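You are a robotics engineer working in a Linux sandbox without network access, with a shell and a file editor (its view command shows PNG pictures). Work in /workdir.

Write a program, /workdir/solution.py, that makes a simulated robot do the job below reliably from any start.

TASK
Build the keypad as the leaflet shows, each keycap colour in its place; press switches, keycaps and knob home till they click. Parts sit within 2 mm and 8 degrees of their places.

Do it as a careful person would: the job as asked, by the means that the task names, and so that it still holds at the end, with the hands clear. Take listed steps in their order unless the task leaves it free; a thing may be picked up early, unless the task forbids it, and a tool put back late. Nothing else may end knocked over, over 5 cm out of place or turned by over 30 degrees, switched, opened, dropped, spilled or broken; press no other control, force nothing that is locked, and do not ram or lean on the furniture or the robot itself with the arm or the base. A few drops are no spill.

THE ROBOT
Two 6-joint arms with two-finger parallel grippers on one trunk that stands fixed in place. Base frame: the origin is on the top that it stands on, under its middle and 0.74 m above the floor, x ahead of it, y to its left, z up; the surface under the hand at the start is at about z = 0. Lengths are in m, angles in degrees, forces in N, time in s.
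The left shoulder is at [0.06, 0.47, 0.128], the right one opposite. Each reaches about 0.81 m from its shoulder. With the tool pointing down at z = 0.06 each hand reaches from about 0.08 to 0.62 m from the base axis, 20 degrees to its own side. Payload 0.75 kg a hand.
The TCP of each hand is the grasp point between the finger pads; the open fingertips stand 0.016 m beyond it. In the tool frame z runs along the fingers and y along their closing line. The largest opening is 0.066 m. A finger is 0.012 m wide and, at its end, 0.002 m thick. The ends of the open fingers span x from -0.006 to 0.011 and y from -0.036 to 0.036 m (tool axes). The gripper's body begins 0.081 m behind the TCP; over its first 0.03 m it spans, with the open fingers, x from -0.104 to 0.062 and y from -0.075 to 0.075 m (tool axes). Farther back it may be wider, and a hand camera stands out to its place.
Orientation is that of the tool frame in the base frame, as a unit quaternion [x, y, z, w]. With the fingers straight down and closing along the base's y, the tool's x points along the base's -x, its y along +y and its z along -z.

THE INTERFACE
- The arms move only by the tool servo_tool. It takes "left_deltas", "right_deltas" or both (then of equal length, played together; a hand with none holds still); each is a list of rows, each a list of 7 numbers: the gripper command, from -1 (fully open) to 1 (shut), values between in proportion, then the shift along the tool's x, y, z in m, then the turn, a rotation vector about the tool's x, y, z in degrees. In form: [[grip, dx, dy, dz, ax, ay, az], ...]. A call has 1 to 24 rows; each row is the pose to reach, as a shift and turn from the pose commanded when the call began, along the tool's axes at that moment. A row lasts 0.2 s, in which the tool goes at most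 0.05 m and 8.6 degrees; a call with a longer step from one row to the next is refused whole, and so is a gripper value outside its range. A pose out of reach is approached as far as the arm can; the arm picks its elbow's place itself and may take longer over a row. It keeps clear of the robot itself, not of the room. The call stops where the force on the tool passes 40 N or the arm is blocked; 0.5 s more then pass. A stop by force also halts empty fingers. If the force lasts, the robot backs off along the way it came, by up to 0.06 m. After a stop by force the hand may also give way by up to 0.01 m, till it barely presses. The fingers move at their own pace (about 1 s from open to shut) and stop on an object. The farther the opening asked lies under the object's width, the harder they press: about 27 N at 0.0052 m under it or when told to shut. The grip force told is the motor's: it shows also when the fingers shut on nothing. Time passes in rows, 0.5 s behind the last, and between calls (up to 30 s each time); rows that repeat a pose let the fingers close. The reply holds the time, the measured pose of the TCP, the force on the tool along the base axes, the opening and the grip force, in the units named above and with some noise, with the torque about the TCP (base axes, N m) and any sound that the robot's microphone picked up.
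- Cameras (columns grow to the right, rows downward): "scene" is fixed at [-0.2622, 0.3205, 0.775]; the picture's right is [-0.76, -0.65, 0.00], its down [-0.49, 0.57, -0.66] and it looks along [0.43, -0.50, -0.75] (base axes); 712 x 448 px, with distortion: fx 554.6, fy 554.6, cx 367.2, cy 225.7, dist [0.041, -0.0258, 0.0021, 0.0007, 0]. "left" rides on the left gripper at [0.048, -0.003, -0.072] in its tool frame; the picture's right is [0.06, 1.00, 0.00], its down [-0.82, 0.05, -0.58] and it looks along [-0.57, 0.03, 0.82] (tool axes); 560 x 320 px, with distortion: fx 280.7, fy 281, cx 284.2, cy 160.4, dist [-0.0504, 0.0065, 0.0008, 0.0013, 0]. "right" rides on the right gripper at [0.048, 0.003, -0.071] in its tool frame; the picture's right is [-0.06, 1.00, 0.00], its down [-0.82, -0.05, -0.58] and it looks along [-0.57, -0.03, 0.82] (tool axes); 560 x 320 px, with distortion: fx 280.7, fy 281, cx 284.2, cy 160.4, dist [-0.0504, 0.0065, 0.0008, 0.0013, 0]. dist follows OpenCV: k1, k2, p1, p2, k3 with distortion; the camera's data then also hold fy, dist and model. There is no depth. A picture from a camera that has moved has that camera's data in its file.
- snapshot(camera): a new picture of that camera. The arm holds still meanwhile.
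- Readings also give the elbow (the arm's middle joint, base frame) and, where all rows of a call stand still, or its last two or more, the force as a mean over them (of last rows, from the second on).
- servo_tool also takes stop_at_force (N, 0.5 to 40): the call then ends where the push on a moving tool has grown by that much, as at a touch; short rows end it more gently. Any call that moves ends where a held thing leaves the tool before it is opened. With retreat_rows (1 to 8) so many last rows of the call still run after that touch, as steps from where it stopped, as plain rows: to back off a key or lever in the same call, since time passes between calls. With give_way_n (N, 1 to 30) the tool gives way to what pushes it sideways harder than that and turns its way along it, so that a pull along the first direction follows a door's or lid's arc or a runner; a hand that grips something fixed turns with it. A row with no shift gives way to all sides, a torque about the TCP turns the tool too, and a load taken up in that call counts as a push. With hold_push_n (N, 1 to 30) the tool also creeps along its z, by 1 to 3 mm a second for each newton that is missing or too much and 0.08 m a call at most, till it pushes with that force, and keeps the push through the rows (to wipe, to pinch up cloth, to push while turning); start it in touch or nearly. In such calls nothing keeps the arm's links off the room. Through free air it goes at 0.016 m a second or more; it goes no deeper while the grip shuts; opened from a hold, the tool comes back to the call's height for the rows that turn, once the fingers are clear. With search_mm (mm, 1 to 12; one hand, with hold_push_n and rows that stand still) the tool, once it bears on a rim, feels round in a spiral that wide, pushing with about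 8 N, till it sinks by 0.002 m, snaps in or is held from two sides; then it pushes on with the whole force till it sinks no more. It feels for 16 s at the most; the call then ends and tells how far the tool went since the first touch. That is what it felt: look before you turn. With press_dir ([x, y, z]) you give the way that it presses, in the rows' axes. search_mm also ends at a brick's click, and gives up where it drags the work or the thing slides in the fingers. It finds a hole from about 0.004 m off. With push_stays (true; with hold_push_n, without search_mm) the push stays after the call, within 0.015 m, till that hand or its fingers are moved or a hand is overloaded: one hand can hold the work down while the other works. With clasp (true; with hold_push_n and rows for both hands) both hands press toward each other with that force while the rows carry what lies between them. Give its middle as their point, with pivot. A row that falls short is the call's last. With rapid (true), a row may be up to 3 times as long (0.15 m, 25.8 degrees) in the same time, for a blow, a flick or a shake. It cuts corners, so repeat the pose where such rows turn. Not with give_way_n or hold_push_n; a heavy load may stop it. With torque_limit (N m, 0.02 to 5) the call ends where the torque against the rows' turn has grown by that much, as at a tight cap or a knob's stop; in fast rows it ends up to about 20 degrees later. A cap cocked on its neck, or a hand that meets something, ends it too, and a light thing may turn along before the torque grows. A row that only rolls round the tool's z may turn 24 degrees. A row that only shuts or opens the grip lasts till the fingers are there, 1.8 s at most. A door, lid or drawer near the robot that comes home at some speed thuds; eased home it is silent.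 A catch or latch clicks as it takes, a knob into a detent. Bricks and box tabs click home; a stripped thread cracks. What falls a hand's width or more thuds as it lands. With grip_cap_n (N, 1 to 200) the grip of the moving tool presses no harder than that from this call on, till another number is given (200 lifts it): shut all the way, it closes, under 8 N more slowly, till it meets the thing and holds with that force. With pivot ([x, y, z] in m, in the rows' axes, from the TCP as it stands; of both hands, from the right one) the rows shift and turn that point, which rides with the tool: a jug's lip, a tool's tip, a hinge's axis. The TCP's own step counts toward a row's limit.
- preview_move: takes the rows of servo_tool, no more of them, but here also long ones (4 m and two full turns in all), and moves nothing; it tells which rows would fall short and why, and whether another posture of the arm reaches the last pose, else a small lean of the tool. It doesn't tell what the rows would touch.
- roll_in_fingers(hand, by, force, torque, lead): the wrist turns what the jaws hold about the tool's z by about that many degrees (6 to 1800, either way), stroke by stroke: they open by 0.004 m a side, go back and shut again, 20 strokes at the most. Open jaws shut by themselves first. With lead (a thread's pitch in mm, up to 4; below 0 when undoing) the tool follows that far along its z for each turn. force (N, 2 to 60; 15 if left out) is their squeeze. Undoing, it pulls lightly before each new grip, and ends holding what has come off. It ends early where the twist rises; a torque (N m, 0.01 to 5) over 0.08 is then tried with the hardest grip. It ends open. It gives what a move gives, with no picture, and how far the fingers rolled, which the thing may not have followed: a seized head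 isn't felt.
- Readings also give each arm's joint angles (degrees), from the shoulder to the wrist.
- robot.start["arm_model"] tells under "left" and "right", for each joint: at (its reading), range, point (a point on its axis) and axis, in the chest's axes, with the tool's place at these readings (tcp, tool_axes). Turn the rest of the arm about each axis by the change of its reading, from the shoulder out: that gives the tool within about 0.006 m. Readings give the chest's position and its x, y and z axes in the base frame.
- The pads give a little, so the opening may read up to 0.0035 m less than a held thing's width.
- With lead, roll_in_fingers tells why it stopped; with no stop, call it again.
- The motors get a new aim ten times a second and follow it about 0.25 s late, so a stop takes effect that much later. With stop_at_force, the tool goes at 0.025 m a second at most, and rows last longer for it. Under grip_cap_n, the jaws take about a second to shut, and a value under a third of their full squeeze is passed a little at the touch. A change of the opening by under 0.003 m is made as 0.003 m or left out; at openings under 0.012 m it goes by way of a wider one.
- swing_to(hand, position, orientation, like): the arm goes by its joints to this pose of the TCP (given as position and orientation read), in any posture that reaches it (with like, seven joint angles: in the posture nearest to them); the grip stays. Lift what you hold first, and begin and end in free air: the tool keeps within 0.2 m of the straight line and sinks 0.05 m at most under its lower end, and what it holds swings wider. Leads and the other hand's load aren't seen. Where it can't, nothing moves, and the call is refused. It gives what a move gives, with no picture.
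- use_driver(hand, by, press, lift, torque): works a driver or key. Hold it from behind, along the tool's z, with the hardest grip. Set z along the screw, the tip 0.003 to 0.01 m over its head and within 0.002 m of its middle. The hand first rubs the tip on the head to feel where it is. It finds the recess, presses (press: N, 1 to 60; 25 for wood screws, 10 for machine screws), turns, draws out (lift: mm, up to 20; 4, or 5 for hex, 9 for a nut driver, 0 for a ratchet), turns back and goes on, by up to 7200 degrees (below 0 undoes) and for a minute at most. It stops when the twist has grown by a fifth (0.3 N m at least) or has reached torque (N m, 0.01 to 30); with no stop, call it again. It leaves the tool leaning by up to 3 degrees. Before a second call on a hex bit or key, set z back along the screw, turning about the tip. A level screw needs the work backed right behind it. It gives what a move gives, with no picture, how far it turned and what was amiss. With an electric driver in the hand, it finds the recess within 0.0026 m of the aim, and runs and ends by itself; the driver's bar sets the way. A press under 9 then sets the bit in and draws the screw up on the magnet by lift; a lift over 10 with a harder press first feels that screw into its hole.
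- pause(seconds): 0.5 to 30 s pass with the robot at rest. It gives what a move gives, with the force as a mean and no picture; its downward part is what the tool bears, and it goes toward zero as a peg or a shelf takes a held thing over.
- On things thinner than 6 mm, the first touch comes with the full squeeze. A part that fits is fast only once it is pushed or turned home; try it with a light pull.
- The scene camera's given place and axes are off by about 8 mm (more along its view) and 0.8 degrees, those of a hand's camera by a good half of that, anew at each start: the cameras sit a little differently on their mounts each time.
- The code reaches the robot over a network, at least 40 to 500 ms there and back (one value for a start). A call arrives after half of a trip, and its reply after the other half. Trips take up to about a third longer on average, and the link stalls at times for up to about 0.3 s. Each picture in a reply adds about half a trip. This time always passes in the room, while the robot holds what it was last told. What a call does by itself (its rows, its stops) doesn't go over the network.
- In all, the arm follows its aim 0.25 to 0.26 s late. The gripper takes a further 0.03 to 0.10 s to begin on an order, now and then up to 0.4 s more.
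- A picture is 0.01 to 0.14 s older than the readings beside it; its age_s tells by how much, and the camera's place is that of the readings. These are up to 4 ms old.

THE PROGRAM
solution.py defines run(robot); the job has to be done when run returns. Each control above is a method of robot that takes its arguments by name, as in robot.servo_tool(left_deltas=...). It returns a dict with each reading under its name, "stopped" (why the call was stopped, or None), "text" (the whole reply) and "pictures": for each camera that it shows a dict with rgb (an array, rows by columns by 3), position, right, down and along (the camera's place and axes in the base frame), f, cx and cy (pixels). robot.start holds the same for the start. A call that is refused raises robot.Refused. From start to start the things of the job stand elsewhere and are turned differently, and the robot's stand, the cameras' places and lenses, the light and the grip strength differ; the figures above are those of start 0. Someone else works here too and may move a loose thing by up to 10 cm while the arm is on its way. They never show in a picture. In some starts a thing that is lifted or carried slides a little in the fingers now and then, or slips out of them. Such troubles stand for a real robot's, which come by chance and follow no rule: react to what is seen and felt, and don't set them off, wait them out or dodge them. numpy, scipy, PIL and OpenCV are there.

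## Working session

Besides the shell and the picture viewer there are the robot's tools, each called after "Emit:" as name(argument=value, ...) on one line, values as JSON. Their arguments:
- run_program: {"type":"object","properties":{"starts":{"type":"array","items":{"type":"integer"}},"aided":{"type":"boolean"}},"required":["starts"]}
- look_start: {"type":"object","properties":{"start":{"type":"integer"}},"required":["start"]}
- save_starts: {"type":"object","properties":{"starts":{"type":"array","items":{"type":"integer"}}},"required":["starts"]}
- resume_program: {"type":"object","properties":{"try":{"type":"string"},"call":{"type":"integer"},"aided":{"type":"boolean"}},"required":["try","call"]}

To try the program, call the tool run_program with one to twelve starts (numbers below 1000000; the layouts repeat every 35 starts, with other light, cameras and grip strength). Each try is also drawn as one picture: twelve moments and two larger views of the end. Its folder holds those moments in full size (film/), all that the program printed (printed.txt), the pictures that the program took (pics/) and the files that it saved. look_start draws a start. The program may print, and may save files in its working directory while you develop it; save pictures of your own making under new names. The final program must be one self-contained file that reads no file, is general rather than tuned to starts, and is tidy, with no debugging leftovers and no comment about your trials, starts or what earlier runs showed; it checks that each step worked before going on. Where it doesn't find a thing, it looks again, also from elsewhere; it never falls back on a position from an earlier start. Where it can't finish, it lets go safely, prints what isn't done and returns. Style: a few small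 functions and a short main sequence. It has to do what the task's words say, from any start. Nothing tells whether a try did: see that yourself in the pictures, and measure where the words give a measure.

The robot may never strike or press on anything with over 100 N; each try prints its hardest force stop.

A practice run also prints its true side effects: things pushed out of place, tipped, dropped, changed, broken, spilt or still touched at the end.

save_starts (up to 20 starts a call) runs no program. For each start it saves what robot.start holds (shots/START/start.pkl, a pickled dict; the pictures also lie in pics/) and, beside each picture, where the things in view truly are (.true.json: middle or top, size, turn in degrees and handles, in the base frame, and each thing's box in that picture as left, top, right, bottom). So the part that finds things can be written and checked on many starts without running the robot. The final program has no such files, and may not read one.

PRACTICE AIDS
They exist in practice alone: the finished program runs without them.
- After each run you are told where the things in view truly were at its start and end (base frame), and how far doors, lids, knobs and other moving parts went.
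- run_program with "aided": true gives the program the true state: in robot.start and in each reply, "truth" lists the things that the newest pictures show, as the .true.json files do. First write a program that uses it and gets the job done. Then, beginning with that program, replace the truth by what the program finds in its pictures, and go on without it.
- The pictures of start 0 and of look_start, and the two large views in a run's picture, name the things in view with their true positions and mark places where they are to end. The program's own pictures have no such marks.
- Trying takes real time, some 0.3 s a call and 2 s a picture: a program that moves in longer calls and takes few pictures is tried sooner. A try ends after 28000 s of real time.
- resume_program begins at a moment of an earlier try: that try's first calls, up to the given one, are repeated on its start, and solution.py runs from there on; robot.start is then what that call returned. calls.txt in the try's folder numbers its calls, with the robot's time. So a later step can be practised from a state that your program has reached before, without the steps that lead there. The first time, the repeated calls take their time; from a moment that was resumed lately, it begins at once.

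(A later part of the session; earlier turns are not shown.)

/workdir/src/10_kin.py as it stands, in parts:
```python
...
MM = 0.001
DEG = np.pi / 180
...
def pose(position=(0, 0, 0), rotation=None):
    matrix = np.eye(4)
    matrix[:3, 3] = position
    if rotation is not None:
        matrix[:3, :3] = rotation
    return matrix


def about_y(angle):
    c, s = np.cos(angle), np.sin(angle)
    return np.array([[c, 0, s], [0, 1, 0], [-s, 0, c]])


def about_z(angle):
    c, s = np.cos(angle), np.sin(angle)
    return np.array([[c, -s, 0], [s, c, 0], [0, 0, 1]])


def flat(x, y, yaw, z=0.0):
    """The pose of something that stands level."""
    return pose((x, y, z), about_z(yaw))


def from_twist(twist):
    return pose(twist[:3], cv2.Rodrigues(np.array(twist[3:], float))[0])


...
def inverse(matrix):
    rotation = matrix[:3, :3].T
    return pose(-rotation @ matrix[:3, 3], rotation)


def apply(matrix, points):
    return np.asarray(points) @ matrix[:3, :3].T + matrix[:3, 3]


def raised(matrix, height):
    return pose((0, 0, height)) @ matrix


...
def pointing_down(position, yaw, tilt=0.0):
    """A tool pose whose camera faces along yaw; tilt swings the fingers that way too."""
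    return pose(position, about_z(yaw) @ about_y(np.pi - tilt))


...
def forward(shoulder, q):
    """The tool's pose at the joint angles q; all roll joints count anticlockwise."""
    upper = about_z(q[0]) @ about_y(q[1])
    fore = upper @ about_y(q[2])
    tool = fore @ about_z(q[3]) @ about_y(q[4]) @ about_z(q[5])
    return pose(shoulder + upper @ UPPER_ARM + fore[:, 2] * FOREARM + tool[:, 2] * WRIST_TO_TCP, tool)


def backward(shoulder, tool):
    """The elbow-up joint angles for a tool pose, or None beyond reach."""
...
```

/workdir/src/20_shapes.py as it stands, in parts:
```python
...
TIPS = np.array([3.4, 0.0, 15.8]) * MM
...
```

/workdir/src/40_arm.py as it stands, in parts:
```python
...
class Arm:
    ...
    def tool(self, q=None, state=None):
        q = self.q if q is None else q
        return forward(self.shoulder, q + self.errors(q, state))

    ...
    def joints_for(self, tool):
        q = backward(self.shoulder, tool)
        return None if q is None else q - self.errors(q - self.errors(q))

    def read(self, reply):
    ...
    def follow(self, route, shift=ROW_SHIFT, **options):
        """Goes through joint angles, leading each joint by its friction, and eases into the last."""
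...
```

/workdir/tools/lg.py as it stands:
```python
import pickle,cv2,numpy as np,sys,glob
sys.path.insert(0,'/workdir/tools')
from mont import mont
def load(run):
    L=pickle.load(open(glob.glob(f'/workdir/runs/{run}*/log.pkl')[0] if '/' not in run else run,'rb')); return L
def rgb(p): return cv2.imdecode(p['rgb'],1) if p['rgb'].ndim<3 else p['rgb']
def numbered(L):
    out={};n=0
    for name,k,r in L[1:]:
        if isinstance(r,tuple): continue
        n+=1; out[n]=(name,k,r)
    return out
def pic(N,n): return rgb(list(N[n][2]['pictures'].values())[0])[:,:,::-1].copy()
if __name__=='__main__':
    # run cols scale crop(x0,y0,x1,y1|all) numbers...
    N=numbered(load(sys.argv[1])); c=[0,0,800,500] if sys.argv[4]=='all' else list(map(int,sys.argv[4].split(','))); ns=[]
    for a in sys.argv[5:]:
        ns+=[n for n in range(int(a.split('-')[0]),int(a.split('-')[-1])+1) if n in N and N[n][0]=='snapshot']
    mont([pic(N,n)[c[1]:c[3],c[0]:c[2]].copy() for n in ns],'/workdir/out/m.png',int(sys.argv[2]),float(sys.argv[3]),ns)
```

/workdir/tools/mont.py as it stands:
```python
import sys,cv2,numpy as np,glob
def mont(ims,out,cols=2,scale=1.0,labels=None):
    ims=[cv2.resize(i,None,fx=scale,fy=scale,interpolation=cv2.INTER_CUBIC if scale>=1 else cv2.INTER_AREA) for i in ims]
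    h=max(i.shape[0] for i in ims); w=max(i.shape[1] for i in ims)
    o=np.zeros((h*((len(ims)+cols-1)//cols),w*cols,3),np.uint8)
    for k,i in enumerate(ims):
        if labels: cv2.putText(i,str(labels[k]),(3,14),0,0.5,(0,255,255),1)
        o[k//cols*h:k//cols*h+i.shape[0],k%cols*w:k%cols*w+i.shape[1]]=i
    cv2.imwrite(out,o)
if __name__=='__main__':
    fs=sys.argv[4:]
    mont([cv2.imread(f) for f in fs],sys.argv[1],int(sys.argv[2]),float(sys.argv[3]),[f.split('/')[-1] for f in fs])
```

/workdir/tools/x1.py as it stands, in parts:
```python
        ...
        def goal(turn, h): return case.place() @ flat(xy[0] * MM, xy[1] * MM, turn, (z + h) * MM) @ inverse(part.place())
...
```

View /workdir/out/m.png

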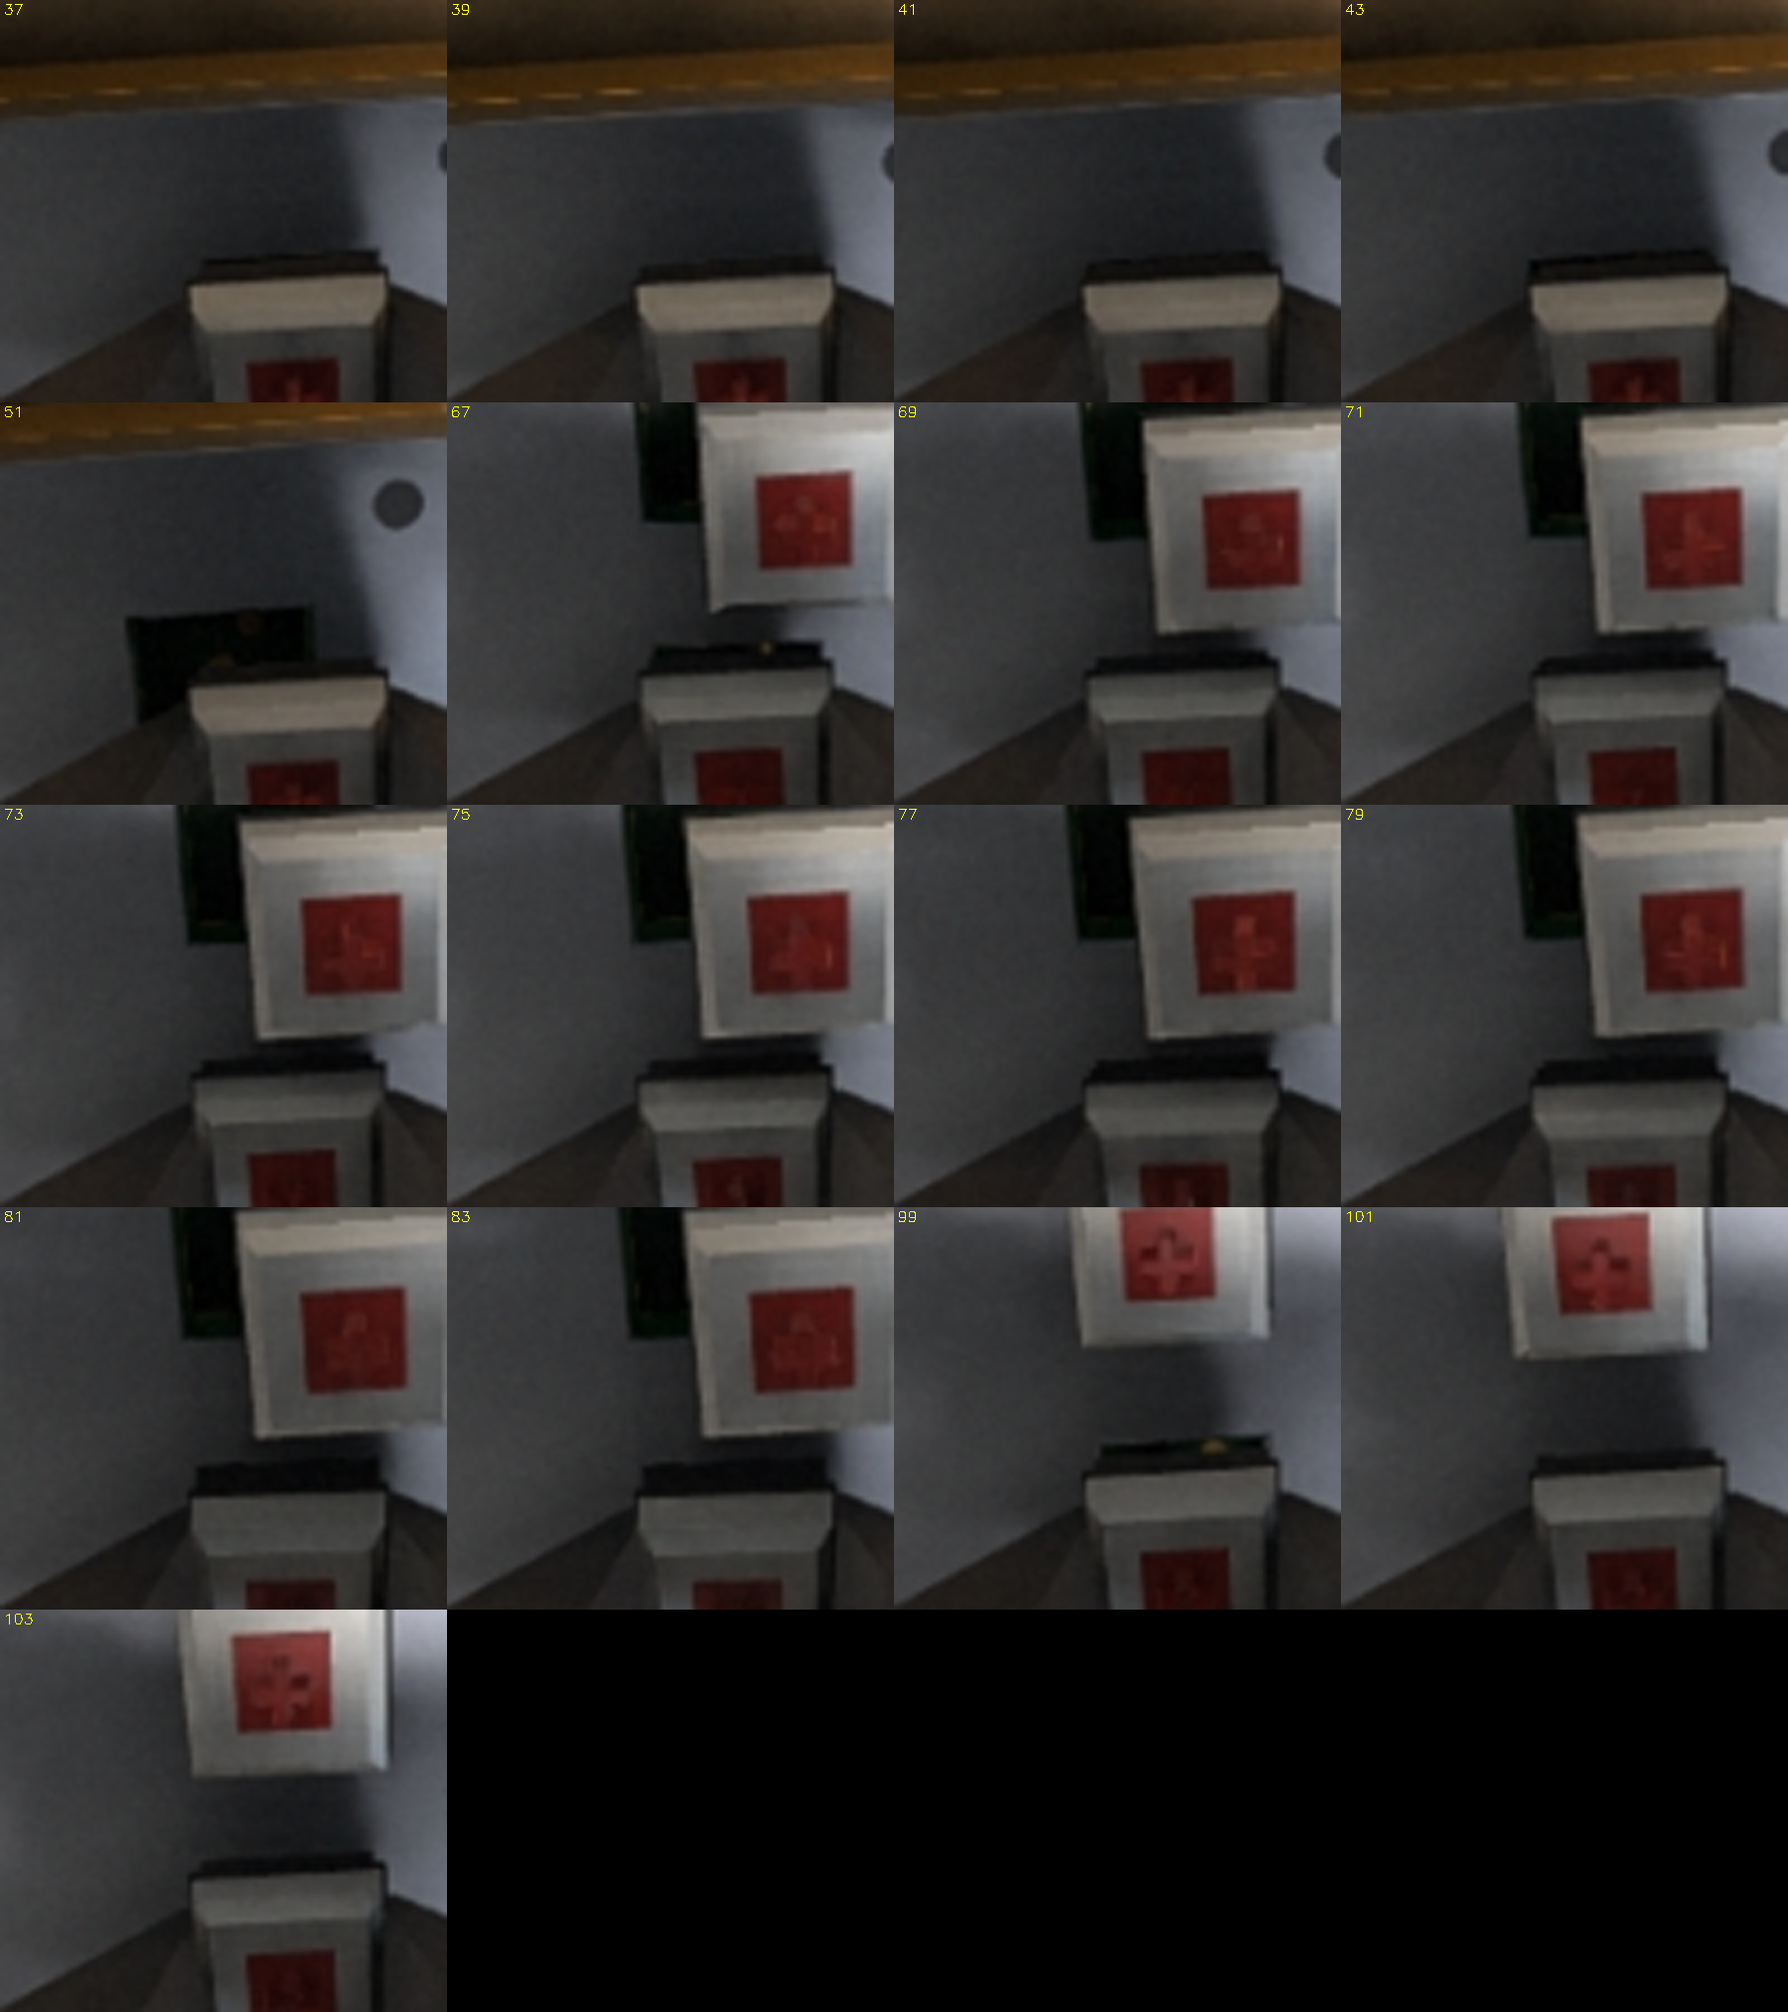

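```bash
cd /workdir; python - <<'E'
import sys; sys.path.insert(0,'tools')
from lg import *
N=numbered(load('010_start10'))
for n in list(range(24,56))+list(range(56,88))+list(range(99,120))+list(range(155,181)):
    name,k,r=N[n]
    if name=='snapshot':
        print(n,[(t['name'][:6],t['centre'],t['yaw'],t['tilt']) for t in r['truth'] if t['centre'][2]>.012 and t['name']!='keypad leaflet'])
    else: print('      ',r['right_position'],r['right_wrist_force'])
E
```

```text
24 [('keypad', [0.276, -0.117, 0.016], 20.0, 0)]
       [0.3162, 0.0388, 0.0307] [3.2, 6.1, 5.2]
26 [('keypad', [0.276, -0.117, 0.016], 20.0, 0)]
       [0.3154, 0.0371, 0.0182] [10.6, 19.5, 10.8]
       [0.3138, 0.0377, 0.0183] [8.1, 15.4, 9.5]
29 [('keypad', [0.276, -0.117, 0.016], 20.0, 0)]
       [0.2255, -0.1116, 0.0634] [1.1, 0.6, 6.3]
31 [('keypad', [0.276, -0.117, 0.016], 20.0, 0), ('key sw', [0.224, -0.115, 0.053], 111.0, 1)]
       [0.2258, -0.1119, 0.0457] [2.0, 3.0, 5.1]
33 [('keypad', [0.276, -0.117, 0.016], 20.0, 0), ('key sw', [0.224, -0.116, 0.036], 110.0, 1)]
       [0.2255, -0.1115, 0.0401] [1.2, 3.1, 5.0]
35 [('keypad', [0.276, -0.117, 0.016], 20.0, 0), ('key sw', [0.224, -0.115, 0.03], 111.0, 0)]
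       [0.2256, -0.1115, 0.0386] [0.5, 0.3, 4.1]
37 [('keypad', [0.276, -0.117, 0.016], 20.0, 0), ('key sw', [0.224, -0.115, 0.029], 110.0, 0)]
       [0.226, -0.1112, 0.0357] [1.6, 4.1, 4.8]
39 [('keypad', [0.276, -0.117, 0.016], 20.0, 0), ('key sw', [0.224, -0.115, 0.026], 111.0, 1)]
       [0.2264, -0.1107, 0.0355] [1.6, 3.4, 11.4]
41 [('keypad', [0.276, -0.117, 0.016], 20.0, 0), ('key sw', [0.225, -0.114, 0.026], 110.0, 1)]
       [0.2266, -0.1102, 0.0358] [2.1, 2.8, 18.1]
43 [('keypad', [0.276, -0.117, 0.016], 20.0, 0), ('key sw', [0.225, -0.114, 0.026], 111.0, 1)]
       [0.2273, -0.1091, 0.036] [1.6, 4.2, 20.1]
45 [('keypad', [0.276, -0.117, 0.016], 20.0, 0), ('key sw', [0.225, -0.113, 0.026], 111.0, 2)]
       [0.228, -0.1077, 0.036] [0.6, 0.4, 25.1]
47 [('keypad', [0.276, -0.117, 0.016], 20.0, 0), ('key sw', [0.226, -0.111, 0.026], 111.0, 3)]
       [0.2285, -0.1068, 0.036] [-2.0, -5.8, 27.6]
49 [('keypad', [0.276, -0.117, 0.016], 20.0, 0), ('key sw', [0.227, -0.11, 0.026], 111.0, 3)]
       [0.229, -0.1054, 0.0359] [-1.6, -7.2, 34.4]
51 [('keypad', [0.276, -0.117, 0.016], 20.0, 0), ('key sw', [0.227, -0.108, 0.026], 111.0, 4)]
       [0.2274, -0.1012, 0.0364] [-2.5, 0.0, 30.9]
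       [0.2265, -0.1025, 0.0651] [-0.3, -2.6, -8.7]
54 [('keypad', [0.276, -0.117, 0.016], 20.0, 0), ('key sw', [0.228, -0.108, 0.026], 111.0, 0)]
       [0.2516, -0.0071, 0.0622] [2.3, 3.8, 4.9]
56 [('keypad', [0.276, -0.117, 0.016], 20.0, 0), ('key sw', [0.228, -0.108, 0.026], 111.0, 0)]
       [0.2535, -0.009, 0.0323] [0.2, 0.7, 3.5]
58 [('keypad', [0.276, -0.117, 0.016], 20.0, 0), ('key sw', [0.228, -0.108, 0.026], 111.0, 0)]
       [0.2521, -0.0084, 0.0225] [1.6, 4.5, 5.1]
       [0.2514, -0.0083, 0.0212] [0.8, 3.9, 6.7]
61 [('keypad', [0.276, -0.117, 0.016], 20.0, 0), ('key sw', [0.228, -0.108, 0.026], 111.0, 0)]
       [0.2497, -0.1023, 0.0659] [1.2, 2.3, 5.1]
63 [('keypad', [0.276, -0.117, 0.016], 20.0, 0), ('key sw', [0.228, -0.108, 0.026], 111.0, 0), ('key sw', [0.249, -0.106, 0.052], 21.0, 1)]
       [0.2497, -0.1024, 0.0484] [1.2, 3.2, 6.4]
65 [('keypad', [0.276, -0.117, 0.016], 20.0, 0), ('key sw', [0.228, -0.108, 0.026], 111.0, 0), ('key sw', [0.249, -0.106, 0.035], 21.0, 1)]
       [0.2488, -0.1021, 0.0424] [2.8, 2.0, 6.5]
67 [('keypad', [0.276, -0.117, 0.016], 20.0, 0), ('key sw', [0.228, -0.108, 0.026], 111.0, 0), ('key sw', [0.248, -0.106, 0.03], 21.0, 1)]
       [0.2478, -0.1028, 0.0405] [-4.3, -9.7, -0.5]
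69 [('keypad', [0.276, -0.117, 0.016], 20.0, 0), ('key sw', [0.228, -0.108, 0.026], 111.0, 0), ('key sw', [0.247, -0.106, 0.027], 20.0, 2)]
       [0.2483, -0.1018, 0.0394] [0.9, 3.4, 5.4]
71 [('keypad', [0.276, -0.117, 0.016], 20.0, 0), ('key sw', [0.228, -0.108, 0.026], 111.0, 0), ('key sw', [0.247, -0.106, 0.026], 20.0, 2)]
       [0.2481, -0.102, 0.0388] [1.6, 3.2, 10.8]
73 [('keypad', [0.276, -0.117, 0.016], 20.0, 0), ('key sw', [0.228, -0.108, 0.026], 111.0, 0), ('key sw', [0.247, -0.106, 0.026], 20.0, 2)]
       [0.2485, -0.1019, 0.038] [3.0, 5.0, 14.7]
75 [('keypad', [0.276, -0.117, 0.016], 20.0, 0), ('key sw', [0.228, -0.108, 0.026], 111.0, 0), ('key sw', [0.248, -0.106, 0.026], 21.0, 3)]
       [0.2487, -0.1021, 0.0375] [1.3, -0.3, 18.0]
77 [('keypad', [0.276, -0.117, 0.016], 20.0, 0), ('key sw', [0.227, -0.108, 0.026], 111.0, 0), ('key sw', [0.248, -0.106, 0.025], 20.0, 4)]
       [0.2489, -0.1022, 0.0373] [1.2, 0.4, 24.7]
79 [('keypad', [0.276, -0.117, 0.016], 20.0, 0), ('key sw', [0.227, -0.108, 0.026], 111.0, 0), ('key sw', [0.248, -0.106, 0.025], 20.0, 5)]
       [0.2495, -0.102, 0.0355] [1.2, -0.7, 27.6]
81 [('keypad', [0.276, -0.117, 0.016], 20.0, 0), ('key sw', [0.227, -0.108, 0.026], 111.0, 0), ('key sw', [0.249, -0.106, 0.025], 19.0, 9)]
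       [0.2495, -0.102, 0.0354] [-2.0, -8.7, 33.6]
83 [('keypad', [0.276, -0.117, 0.016], 20.0, 0), ('key sw', [0.227, -0.108, 0.026], 111.0, 0), ('key sw', [0.249, -0.105, 0.025], 20.0, 9)]
       [0.251, -0.1018, 0.0359] [-0.8, -8.5, 31.4]
       [0.2504, -0.1011, 0.0666] [-0.8, -1.1, -7.4]
86 [('keypad', [0.276, -0.117, 0.016], 20.0, 0), ('key sw', [0.227, -0.108, 0.026], 111.0, 0), ('key sw', [0.249, -0.106, 0.022], 19.0, 0)]
       [0.3272, -0.0192, 0.0626] [2.2, 4.0, 5.7]
99 [('keypad', [0.276, -0.117, 0.016], 20.0, 0), ('key sw', [0.227, -0.108, 0.026], 111.0, 0), ('key sw', [0.249, -0.106, 0.022], 19.0, 0), ('key sw', [0.271, -0.098, 0.031], 20.0, 2)]
       [0.2721, -0.0927, 0.0408] [-5.6, -12.0, -0.3]
101 [('keypad', [0.276, -0.117, 0.016], 20.0, 0), ('key sw', [0.227, -0.108, 0.026], 111.0, 0), ('key sw', [0.249, -0.106, 0.022], 19.0, 0), ('key sw', [0.271, -0.097, 0.029], 20.0, 2)]
       [0.2724, -0.0942, 0.0384] [6.0, 9.6, 6.2]
103 [('keypad', [0.276, -0.117, 0.016], 20.0, 0), ('key sw', [0.227, -0.108, 0.026], 111.0, 0), ('key sw', [0.249, -0.106, 0.022], 19.0, 0), ('key sw', [0.271, -0.098, 0.026], 20.0, 2)]
       [0.2724, -0.0942, 0.0383] [4.7, 7.7, 13.0]
105 [('keypad', [0.276, -0.117, 0.016], 20.0, 0), ('key sw', [0.227, -0.108, 0.026], 111.0, 0), ('key sw', [0.249, -0.106, 0.022], 19.0, 0), ('key sw', [0.271, -0.098, 0.026], 20.0, 2)]
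       [0.2726, -0.0939, 0.0379] [2.2, 3.8, 14.4]
107 [('keypad', [0.276, -0.117, 0.016], 20.0, 0), ('key sw', [0.227, -0.108, 0.026], 111.0, 0), ('key sw', [0.249, -0.106, 0.022], 19.0, 0), ('key sw', [0.271, -0.098, 0.026], 20.0, 3)]
       [0.273, -0.0936, 0.0367] [3.5, 4.4, 16.8]
109 [('keypad', [0.276, -0.117, 0.016], 20.0, 0), ('key sw', [0.227, -0.108, 0.026], 111.0, 0), ('key sw', [0.249, -0.106, 0.022], 19.0, 0), ('key sw', [0.272, -0.098, 0.025], 20.0, 7)]
       [0.2734, -0.0933, 0.0356] [3.1, 3.0, 20.6]
111 [('keypad', [0.276, -0.117, 0.016], 20.0, 0), ('key sw', [0.227, -0.108, 0.026], 111.0, 0), ('key sw', [0.249, -0.106, 0.022], 19.0, 0), ('key sw', [0.272, -0.097, 0.025], 19.0, 10)]
       [0.2735, -0.0932, 0.0355] [-1.9, -1.5, 24.8]
113 [('keypad', [0.276, -0.117, 0.016], 20.0, 0), ('key sw', [0.227, -0.108, 0.026], 111.0, 0), ('key sw', [0.249, -0.105, 0.022], 19.0, 0), ('key sw', [0.273, -0.097, 0.025], 19.0, 10)]
       [0.2737, -0.093, 0.0354] [-0.9, -3.7, 34.1]
115 [('keypad', [0.276, -0.117, 0.016], 20.0, 0), ('key sw', [0.227, -0.108, 0.026], 111.0, 0), ('key sw', [0.249, -0.105, 0.022], 19.0, 0), ('key sw', [0.273, -0.097, 0.025], 19.0, 10)]
       [0.2755, -0.0923, 0.0359] [0.5, -4.3, 33.2]
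       [0.2751, -0.093, 0.0653] [-0.8, -2.2, -8.6]
118 [('keypad', [0.276, -0.117, 0.016], 20.0, 0), ('key sw', [0.227, -0.108, 0.026], 111.0, 0), ('key sw', [0.249, -0.105, 0.022], 19.0, 0), ('key sw', [0.273, -0.097, 0.022], 19.0, 0)]
       [0.2888, -0.3661, 0.0598] [1.7, 1.2, 6.0]
155 [('keypad', [0.276, -0.117, 0.016], 20.0, 0), ('red ke', [0.227, -0.117, 0.027], 135.0, 69), ('key sw', [0.229, -0.102, 0.026], 108.0, 0), ('key sw', [0.249, -0.105, 0.022], 19.0, 0), ('key sw', [0.273, -0.097, 0.022], 19.0, 0)]
       [0.2494, -0.1021, 0.0728] [1.7, 1.8, 6.3]
157 [('keypad', [0.276, -0.117, 0.016], 20.0, 0), ('red ke', [0.227, -0.117, 0.027], 135.0, 69), ('key sw', [0.229, -0.102, 0.026], 108.0, 0), ('key sw', [0.249, -0.105, 0.022], 19.0, 0), ('blue k', [0.25, -0.105, 0.059], -160.0, 1), ('key sw', [0.273, -0.097, 0.022], 19.0, 0)]
       [0.2479, -0.1013, 0.0562] [1.2, 3.6, 5.8]
159 [('keypad', [0.276, -0.117, 0.016], 20.0, 0), ('red ke', [0.227, -0.117, 0.027], 135.0, 69), ('key sw', [0.229, -0.102, 0.026], 108.0, 0), ('key sw', [0.249, -0.105, 0.022], 19.0, 0), ('blue k', [0.248, -0.105, 0.042], -160.0, 1), ('key sw', [0.273, -0.097, 0.022], 19.0, 0)]
       [0.2477, -0.1025, 0.05] [1.9, 4.4, 5.1]
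161 [('keypad', [0.276, -0.117, 0.016], 20.0, 0), ('red ke', [0.227, -0.117, 0.027], 135.0, 69), ('key sw', [0.229, -0.102, 0.026], 108.0, 0), ('key sw', [0.249, -0.105, 0.022], 19.0, 0), ('blue k', [0.248, -0.106, 0.036], -160.0, 1), ('key sw', [0.273, -0.097, 0.022], 19.0, 0)]
       [0.2479, -0.1023, 0.0497] [-2.2, -6.6, 3.0]
163 [('keypad', [0.276, -0.117, 0.016], 20.0, 0), ('red ke', [0.227, -0.117, 0.027], 135.0, 69), ('key sw', [0.229, -0.102, 0.026], 108.0, 0), ('key sw', [0.249, -0.105, 0.022], 19.0, 0), ('blue k', [0.248, -0.106, 0.036], -160.0, 1), ('key sw', [0.273, -0.097, 0.022], 19.0, 0)]
       [0.2483, -0.1022, 0.0467] [0.8, 3.3, 6.1]
165 [('keypad', [0.276, -0.117, 0.016], 20.0, 0), ('red ke', [0.227, -0.117, 0.027], 135.0, 69), ('key sw', [0.229, -0.102, 0.026], 108.0, 0), ('key sw', [0.249, -0.105, 0.022], 20.0, 2), ('blue k', [0.249, -0.106, 0.033], -160.0, 1), ('key sw', [0.273, -0.097, 0.022], 19.0, 0)]
       [0.2489, -0.1019, 0.0456] [-0.4, 3.1, 8.7]
167 [('keypad', [0.276, -0.117, 0.016], 20.0, 0), ('red ke', [0.226, -0.116, 0.026], 135.0, 68), ('key sw', [0.229, -0.102, 0.026], 107.0, 0), ('key sw', [0.249, -0.105, 0.022], 20.0, 0), ('blue k', [0.249, -0.105, 0.032], -160.0, 0), ('key sw', [0.273, -0.097, 0.022], 19.0, 0)]
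       [0.2492, -0.1019, 0.0444] [3.8, 8.4, 15.1]
169 [('keypad', [0.276, -0.117, 0.016], 20.0, 0), ('red ke', [0.226, -0.116, 0.026], 135.0, 67), ('key sw', [0.228, -0.101, 0.026], 107.0, 0), ('key sw', [0.249, -0.105, 0.021], 20.0, 0), ('blue k', [0.249, -0.105, 0.031], -160.0, 0), ('key sw', [0.273, -0.097, 0.022], 19.0, 0)]
       [0.2493, -0.102, 0.0443] [0.0, 0.9, 17.2]
171 [('keypad', [0.276, -0.117, 0.016], 20.0, 0), ('red ke', [0.226, -0.116, 0.026], 135.0, 65), ('key sw', [0.228, -0.101, 0.026], 105.0, 0), ('key sw', [0.249, -0.105, 0.021], 20.0, 0), ('blue k', [0.25, -0.105, 0.031], -160.0, 1), ('key sw', [0.273, -0.097, 0.022], 19.0, 0)]
       [0.2491, -0.1024, 0.0434] [1.5, 1.8, 22.2]
173 [('keypad', [0.276, -0.117, 0.016], 20.0, 0), ('red ke', [0.226, -0.115, 0.026], 135.0, 64), ('key sw', [0.228, -0.1, 0.026], 104.0, 0), ('key sw', [0.249, -0.105, 0.021], 20.0, 0), ('blue k', [0.249, -0.105, 0.03], -160.0, 2), ('key sw', [0.273, -0.097, 0.022], 19.0, 0)]
       [0.2491, -0.1025, 0.0432] [-3.5, -6.9, 23.5]
175 [('keypad', [0.276, -0.117, 0.016], 20.0, 0), ('red ke', [0.225, -0.115, 0.026], 137.0, 63), ('key sw', [0.228, -0.099, 0.026], 103.0, 0), ('key sw', [0.249, -0.105, 0.021], 20.0, 0), ('blue k', [0.249, -0.105, 0.03], -160.0, 2), ('key sw', [0.273, -0.097, 0.022], 19.0, 0)]
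       [0.2493, -0.1022, 0.0424] [-1.4, -5.7, 27.7]
177 [('keypad', [0.276, -0.117, 0.016], 20.0, 0), ('red ke', [0.225, -0.114, 0.025], 139.0, 62), ('key sw', [0.228, -0.098, 0.026], 101.0, 0), ('key sw', [0.25, -0.105, 0.021], 20.0, 1), ('blue k', [0.25, -0.105, 0.03], -160.0, 1), ('key sw', [0.273, -0.097, 0.022], 19.0, 0)]
       [0.25, -0.1025, 0.0357] [-1.7, -5.6, 18.9]
       [0.2503, -0.1021, 0.067] [-1.0, -1.1, -8.3]
180 [('keypad', [0.276, -0.117, 0.016], 20.0, 0), ('red ke', [0.225, -0.114, 0.025], 139.0, 62), ('key sw', [0.228, -0.098, 0.026], 101.0, 0), ('key sw', [0.249, -0.105, 0.021], 20.0, 0), ('blue k', [0.249, -0.105, 0.03], -160.0, 0), ('key sw', [0.273, -0.097, 0.022], 19.0, 0)]
```

```bash
cd /workdir; cat > tools/prev3.py <<'E'
import pickle,numpy as np,sys
exec(open('src/10_kin.py').read())
from scipy.optimize import minimize
np.set_printoptions(suppress=True,linewidth=200,precision=3)
X,Y,K,T=pickle.load(open('out/prevXY.pkl','rb')); S=np.array([.06,-.47,.128])
k=(X[:,0]<76.9*DEG)&(np.linalg.norm((T[:,:3,3]-S)[:,:2],axis=1)<.33); X,Y,T=X[k],Y[k],T[k]; print(len(Y),Y.sum())
H=np.array([(x,s*y,z) for x,y,z in[(-104,22,-85),(-104,22,-125),(62,20,-70),(62,20,-110),(25,75,-81),(-25,75,-81),(25,75,-111),(-25,75,-111),(15,70,-40),(0,36,14),(0,35,-200)] for s in(-1,1)])*MM
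P=np.array([apply(t,H) for t in T])
def marg(v):
    r=np.linalg.norm((P-S)[...,:2],axis=2)
    base=np.maximum(r-v[0],P[...,2]-v[1])
    up=np.array([about_z(q[0])@about_y(q[1])[:,2] for q in X]); d=P-S; t=np.clip((d*up[:,None]).sum(2),0,.3)
    arm=np.linalg.norm(d-t[...,None]*up[:,None],axis=2)-v[2]
    return np.minimum(base,arm).min(1),base,arm
f=lambda v:np.sum(np.logaddexp(0,(2*Y-1)*marg(v)[0]/.003)*np.where(Y,3,1))
r=minimize(f,[.08,.15,.04],method='Nelder-Mead'); print(r.x,r.fun); m,b,a=marg(r.x)
print('hit',np.sort(m[Y==1])[::-1][:25]); print('free',np.sort(m[Y==0])[:25], (m[Y==0]<0).sum())
for i in np.where(Y==1)[0][np.argsort(-m[Y==1])[:8]]: print(np.degrees(X[i]).round(0),T[i,:3,3],m[i].round(3),H[b[i].argmin()]/MM)
E
python tools/prev3.py; python - <<'E'
import json,glob,numpy as np
for s in range(35):
    for f in glob.glob(f'/workdir/shots/{s}/pics/*scene.true.json'):
        for t in json.load(open(f))['things']:
            if t['name']=='keypad leaflet': print(s,t['centre'],t['size'],t['yaw'],t['tilt'])
E
```

```text
1452 90
[0.121 0.097 0.056] 392.3891873176773
hit [0.045 0.019 0.013 0.012 0.01  0.007 0.006 0.006 0.006 0.005 0.005 0.005 0.004 0.003 0.003 0.003 0.003 0.003 0.003 0.002 0.002 0.002 0.002 0.002 0.001]
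free [-0.017 -0.017 -0.016 -0.012 -0.012 -0.011 -0.01  -0.01  -0.01  -0.01  -0.01  -0.009 -0.009 -0.009 -0.008 -0.008 -0.008 -0.007 -0.007 -0.007 -0.006 -0.006 -0.006 -0.006 -0.006] 78
[-76. -39. 139.  -8.  85.  67.] [ 0.065 -0.609  0.15 ] 0.045 [  0. -36.  14.]
[  70.  -24.  142.    5.   75. -162.] [ 0.098 -0.319  0.091] 0.019 [ 0. 36. 14.]
[  32.  -29.  153.   -3.   53. -126.] [ 0.207 -0.391  0.052] 0.013 [ 15.  70. -40.]
[-26. -15. 155.  46.  33.  75.] [ 0.295 -0.497  0.028] 0.012 [ -25.  -75. -111.]
[  55.  -34.  153.   -3.   59. -132.] [ 0.154 -0.348  0.065] 0.01 [ 15.  70. -40.]
[ 52. -30. 151.  -1.  59.  59.] [ 0.16  -0.346  0.063] 0.007 [ 15. -70. -40.]
[-63. -48. 149.   4.  87.  21.] [ 0.111 -0.537  0.117] 0.006 [  0. -36.  14.]
[ 46. -37. 156.  16.  57.  95.] [ 0.127 -0.331  0.064] 0.006 [  0. -36.  14.]
0 [0.504, -0.097, 0.133] [0.42, 0.193, 0.265] -87.0 0
6 [0.577, -0.251, 0.133] [0.42, 0.193, 0.265] -94.0 0
7 [0.509, -0.125, 0.133] [0.42, 0.193, 0.265] -87.0 0
9 [0.571, -0.154, 0.133] [0.42, 0.193, 0.265] -89.0 0
20 [0.556, -0.224, 0.133] [0.42, 0.193, 0.265] -93.0 0
28 [0.58, -0.137, 0.133] [0.42, 0.193, 0.265] -91.0 0
29 [0.542, 0.007, 0.133] [0.42, 0.193, 0.265] -92.0 0
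```

```bash
cd /workdir; cat > src/50_room.py <<'E'


# ---------------------------------------------------------------- keeping clear

CRUISE = 0.058
BODY = np.array([(x, side * y, z) for side in (-1, 1) for x, y, z in (
    (-104, 22, -85), (-104, 22, -125), (62, 20, -68), (62, 20, -110), (25, 75, -81), (-25, 75, -81),
    (25, 75, -111), (-25, 75, -111), (35, 35, -200), (-35, 35, -200))]) * MM
FINGER_BACK = np.array([(x, side * y, z) for side in (-1, 1) for x, y, z in (
    (9, 2.5, 16), (-3, 2.5, 16), (11, 9, 1), (-8, 9, 1), (14, 17, -16), (-14, 17, -16), (15, 38, -42))]) * MM
LEAFLET_LEAN, LEAFLET_HEIGHT = 27 * DEG, 0.265


def tips_at(point, yaw, tilt=0.0):
    """The tool pose that has the fingertips at a point."""
    return pointing_down(point, yaw, tilt) @ pose(-TIPS)


def lifted(tool, height):
    return raised(tool, max(0.0, height - apply(tool, TIPS)[2]))


class Room:
    """What the arms must keep clear of: their own bases, the mast, the wall, the leaflet and the table."""

    WALL = -0.572
    MOST_SWING = 75.5 * DEG

    def __init__(self):
        self.leaflet, self.leaflet_half_width = flat(0.395, 0.0, 0.0), 0.6

    def margin(self, arm, tool, opening):
        """Roughly how many metres a pose has to spare; below zero it is not to be used."""
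        q = arm.joints_for(tool)
        if q is None:
            return -1.0
        fingers = FINGER_BACK + np.sign(FINGER_BACK) * (0, opening / 2, 0)
        body = apply(tool, BODY)
        hand = np.r_[body, apply(tool, fingers)]
        upper_arm = about_z(q[0]) @ about_y(q[1])[:, 2]
        offsets = hand - arm.shoulder
        x, y, z = apply(inverse(self.leaflet), hand).T
        return min(
            (self.MOST_SWING + arm.outward * q[0]) * 1.0, (50 * DEG - arm.outward * q[0]) * 0.3,
            (q[2] - 32 * DEG) * 0.1, (75 * DEG - abs(q[3])) * 0.1, (168 * DEG - abs(q[5])) * 0.1,
            (q[4] - 15 * DEG) * 0.1, (120 * DEG - q[4]) * 0.1,
            np.maximum(np.hypot(*offsets[:, :2].T) - 0.121, hand[:, 2] - 0.1).min(),
            np.linalg.norm(offsets - np.outer(np.clip(offsets @ upper_arm, 0, 0.3), upper_arm), axis=1).min() - 0.06,
            np.hypot(hand[:, 0] + 0.2 * hand[:, 2], hand[:, 1]).min() - 0.055,
            min(hand[:, 1].min(), arm.shoulder[1] + 0.3 * upper_arm[1] - 0.04) - self.WALL,
            np.max([z * np.sin(LEAFLET_LEAN) - x * np.cos(LEAFLET_LEAN), z - LEAFLET_HEIGHT,
                    np.abs(y) - self.leaflet_half_width], axis=0).min() - 0.006,
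            body[:, 2].min() - 0.042)

    def level_path(self, arm, corners, height):
        """Joint angles through the corners, with the fingertips nowhere under the height."""
        path = [corners[0]]
        for start, end in zip(corners, corners[1:]):
            for q in np.linspace(start, end, 2 + int(np.abs(end - start)[:5].max() / (10 * DEG)))[1:]:
                higher = arm.joints_for(lifted(arm.tool(q), height))
                path.append(q if higher is None else higher)
        return path

    def travel(self, arm, goal, height=CRUISE):
        """Rises, crosses by the freest of a few ways, and comes down to the goal."""
        start, end = (arm.joints_for(lifted(tool, height)) for tool in (arm.tool(), goal))
        start, middle = (arm.q if start is None else start), (arm.q + end) / 2
        ways = [[start, end]]
        for reach in (0.33, 0.27, 0.4):
            point = arm.shoulder * (1, 1, 0) + about_z(middle[0]) @ (reach, 0, height + 0.02)
            detour = arm.joints_for(tips_at(point, middle[0]))
            ways.append([start, np.r_[detour[:5], middle[5]], end])
            ways.append([start, np.r_[start[0], detour[1:5], start[5]], np.r_[end[0], detour[1:5], end[5]], end])
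        paths = [self.level_path(arm, way, height) for way in ways]
        path = max(paths, key=lambda path: round(min(0.004, *(self.margin(arm, arm.tool(q), arm.width) for q in path)), 3))
        return arm.follow(path + [arm.joints_for(goal)])
E
python - <<'E'
import sys,glob; sys.path.insert(0,'tools')
for f in sorted(glob.glob('src/*.py')): exec(open(f).read())
from lg import *
np.set_printoptions(suppress=True,linewidth=200,precision=2)
L=load('010_start10'); S=np.array([.06,-.47,.128]); c=None; n=0
for name,k,r in L[1:]:
    n+=1
    if name=='swing_to' and k['hand']=='right': c=pose(k['position'],Rotation.from_quat(k['orientation']).as_matrix())
    if name=='servo_tool':
        w=np.array(k['right_deltas'][-1][1:]); w[3:]*=DEG; c=c@from_twist(w)
        t=pose(r['right_position'],Rotation.from_quat(r['right_orientation']).as_matrix()); q=backward(S,t); e=(q-backward(S,c))/DEG
        arm=np.array([(forward(S,q+1e-6*d)@pose(TIPS))[2,3]-(forward(S,q)@pose(TIPS))[2,3] for d in np.eye(6)])/1e-6
        if 34<n<53 or 66<n<85 or 162<n<179: print(n,'e',e,'arm',arm,r['right_wrist_force'],r['right_torque'])
E
```

```text
36 e [-0.01  0.36 -0.29  0.04  0.73  0.23] arm [ 0.   -0.39 -0.25  0.01 -0.    0.  ] [0.5, 0.3, 4.1] [-0.28, 0.09, 0.03]
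38 e [ 0.27  0.26 -0.02 -0.44  0.25  0.66] arm [ 0.   -0.39 -0.25  0.01 -0.    0.  ] [1.6, 4.1, 4.8] [-0.42, 0.11, 0.08]
40 e [ 0.04  0.09 -0.11  0.1   0.35  0.1 ] arm [ 0.   -0.39 -0.26  0.01 -0.    0.  ] [1.6, 3.4, 11.4] [-0.55, 0.09, 0.02]
42 e [-0.2  -0.22 -0.37  0.21  0.78  0.11] arm [ 0.   -0.39 -0.26  0.01 -0.    0.  ] [2.1, 2.8, 18.1] [-0.69, 0.36, -0.02]
44 e [ 0.12 -0.78 -0.2  -0.06  0.36  0.33] arm [ 0.   -0.4  -0.26  0.01 -0.01  0.  ] [1.6, 4.2, 20.1] [-0.77, 0.29, 0.07]
46 e [-0.14 -1.22 -0.43  0.04  0.59 -0.04] arm [ 0.   -0.4  -0.26  0.01 -0.01  0.  ] [0.6, 0.4, 25.1] [-0.7, 0.23, -0.03]
48 e [-0.01 -1.78 -0.43 -0.04  0.61  0.19] arm [ 0.   -0.4  -0.26  0.01 -0.01  0.  ] [-2.0, -5.8, 27.6] [-0.57, 0.04, 0.0]
50 e [-0.03 -2.38 -0.59 -0.18  0.82  0.16] arm [ 0.   -0.4  -0.26  0.01 -0.02  0.  ] [-1.6, -7.2, 34.4] [-0.52, 0.09, -0.05]
52 e [ 0.25 -2.37 -0.65  0.34  0.04  0.12] arm [ 0.   -0.4  -0.27  0.01 -0.02  0.  ] [-2.5, 0.0, 30.9] [-0.77, -0.01, 0.11]
68 e [-0.05  0.26  0.55  0.07 -0.13 -0.16] arm [ 0.   -0.41 -0.25  0.    0.01 -0.  ] [-4.3, -9.7, -0.5] [0.33, -0.08, -0.01]
70 e [-0.04  0.21 -0.07  0.33  0.06 -0.51] arm [ 0.   -0.41 -0.25  0.    0.   -0.  ] [0.9, 3.4, 5.4] [-0.33, 0.23, -0.03]
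72 e [-0.07  0.14 -0.23  0.41  0.42 -0.64] arm [ 0.   -0.41 -0.25  0.    0.   -0.  ] [1.6, 3.2, 10.8] [-0.39, 0.34, 0.06]
74 e [-0.15 -0.1  -0.33  0.31  0.61 -0.62] arm [ 0.   -0.41 -0.25  0.    0.   -0.  ] [3.0, 5.0, 14.7] [-0.46, 0.4, 0.0]
76 e [-0.09 -0.51 -0.26 -0.06  0.66 -0.14] arm [ 0.   -0.41 -0.26  0.    0.   -0.  ] [1.3, -0.3, 18.0] [-0.55, 0.38, 0.02]
78 e [-0.27 -0.92 -0.5   0.22  1.21 -0.41] arm [ 0.   -0.41 -0.26  0.    0.    0.  ] [1.2, 0.4, 24.7] [-0.62, 0.41, 0.02]
80 e [-0.22 -1.27 -0.45 -0.11  1.14 -0.13] arm [ 0.   -0.41 -0.26 -0.   -0.    0.  ] [1.2, -0.7, 27.6] [-0.68, 0.6, 0.02]
82 e [-0.19 -1.96 -0.44 -0.42  1.51  0.1 ] arm [ 0.   -0.41 -0.26 -0.   -0.    0.  ] [-2.0, -8.7, 33.6] [-0.61, 0.51, 0.14]
84 e [-0.38 -2.01 -0.46 -0.37  1.32 -0.47] arm [ 0.   -0.41 -0.26 -0.   -0.    0.  ] [-0.8, -8.5, 31.4] [-0.54, 0.53, 0.23]
164 e [ 0.21 -3.55 -1.11  0.22  1.02 -0.15] arm [ 0.   -0.41 -0.26  0.01  0.    0.  ] [0.8, 3.3, 6.1] [-0.27, 0.26, -0.03]
166 e [ 0.18 -3.57 -1.26  0.21  1.08 -0.14] arm [ 0.   -0.41 -0.26  0.01 -0.    0.  ] [-0.4, 3.1, 8.7] [-0.44, 0.17, 0.02]
168 e [ 0.09 -3.81 -1.27  0.33  1.16 -0.33] arm [ 0.   -0.41 -0.26  0.01 -0.    0.  ] [3.8, 8.4, 15.1] [-0.52, 0.21, 0.02]
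170 e [-0.04 -4.2  -1.3   0.43  1.43 -0.4 ] arm [ 0.   -0.41 -0.26  0.01 -0.    0.  ] [0.0, 0.9, 17.2] [-0.58, 0.31, 0.02]
172 e [-0.11 -4.72 -1.18  0.61  1.6  -0.72] arm [ 0.   -0.41 -0.26  0.01 -0.    0.  ] [1.5, 1.8, 22.2] [-0.68, 0.36, 0.07]
174 e [-0.09 -5.31 -1.1   0.58  1.76 -0.84] arm [ 0.   -0.41 -0.26  0.01 -0.01  0.  ] [-3.5, -6.9, 23.5] [-0.52, 0.35, 0.02]
176 e [ 0.02 -5.88 -1.17  0.3   2.08 -0.53] arm [ 0.   -0.41 -0.26  0.   -0.01  0.  ] [-1.4, -5.7, 27.7] [-0.66, 0.36, 0.08]
178 e [-0.04 -5.03 -1.03  0.18  1.43 -0.54] arm [ 0.   -0.41 -0.26  0.   -0.01  0.  ] [-1.7, -5.6, 18.9] [-0.29, 0.32, 0.21]
```

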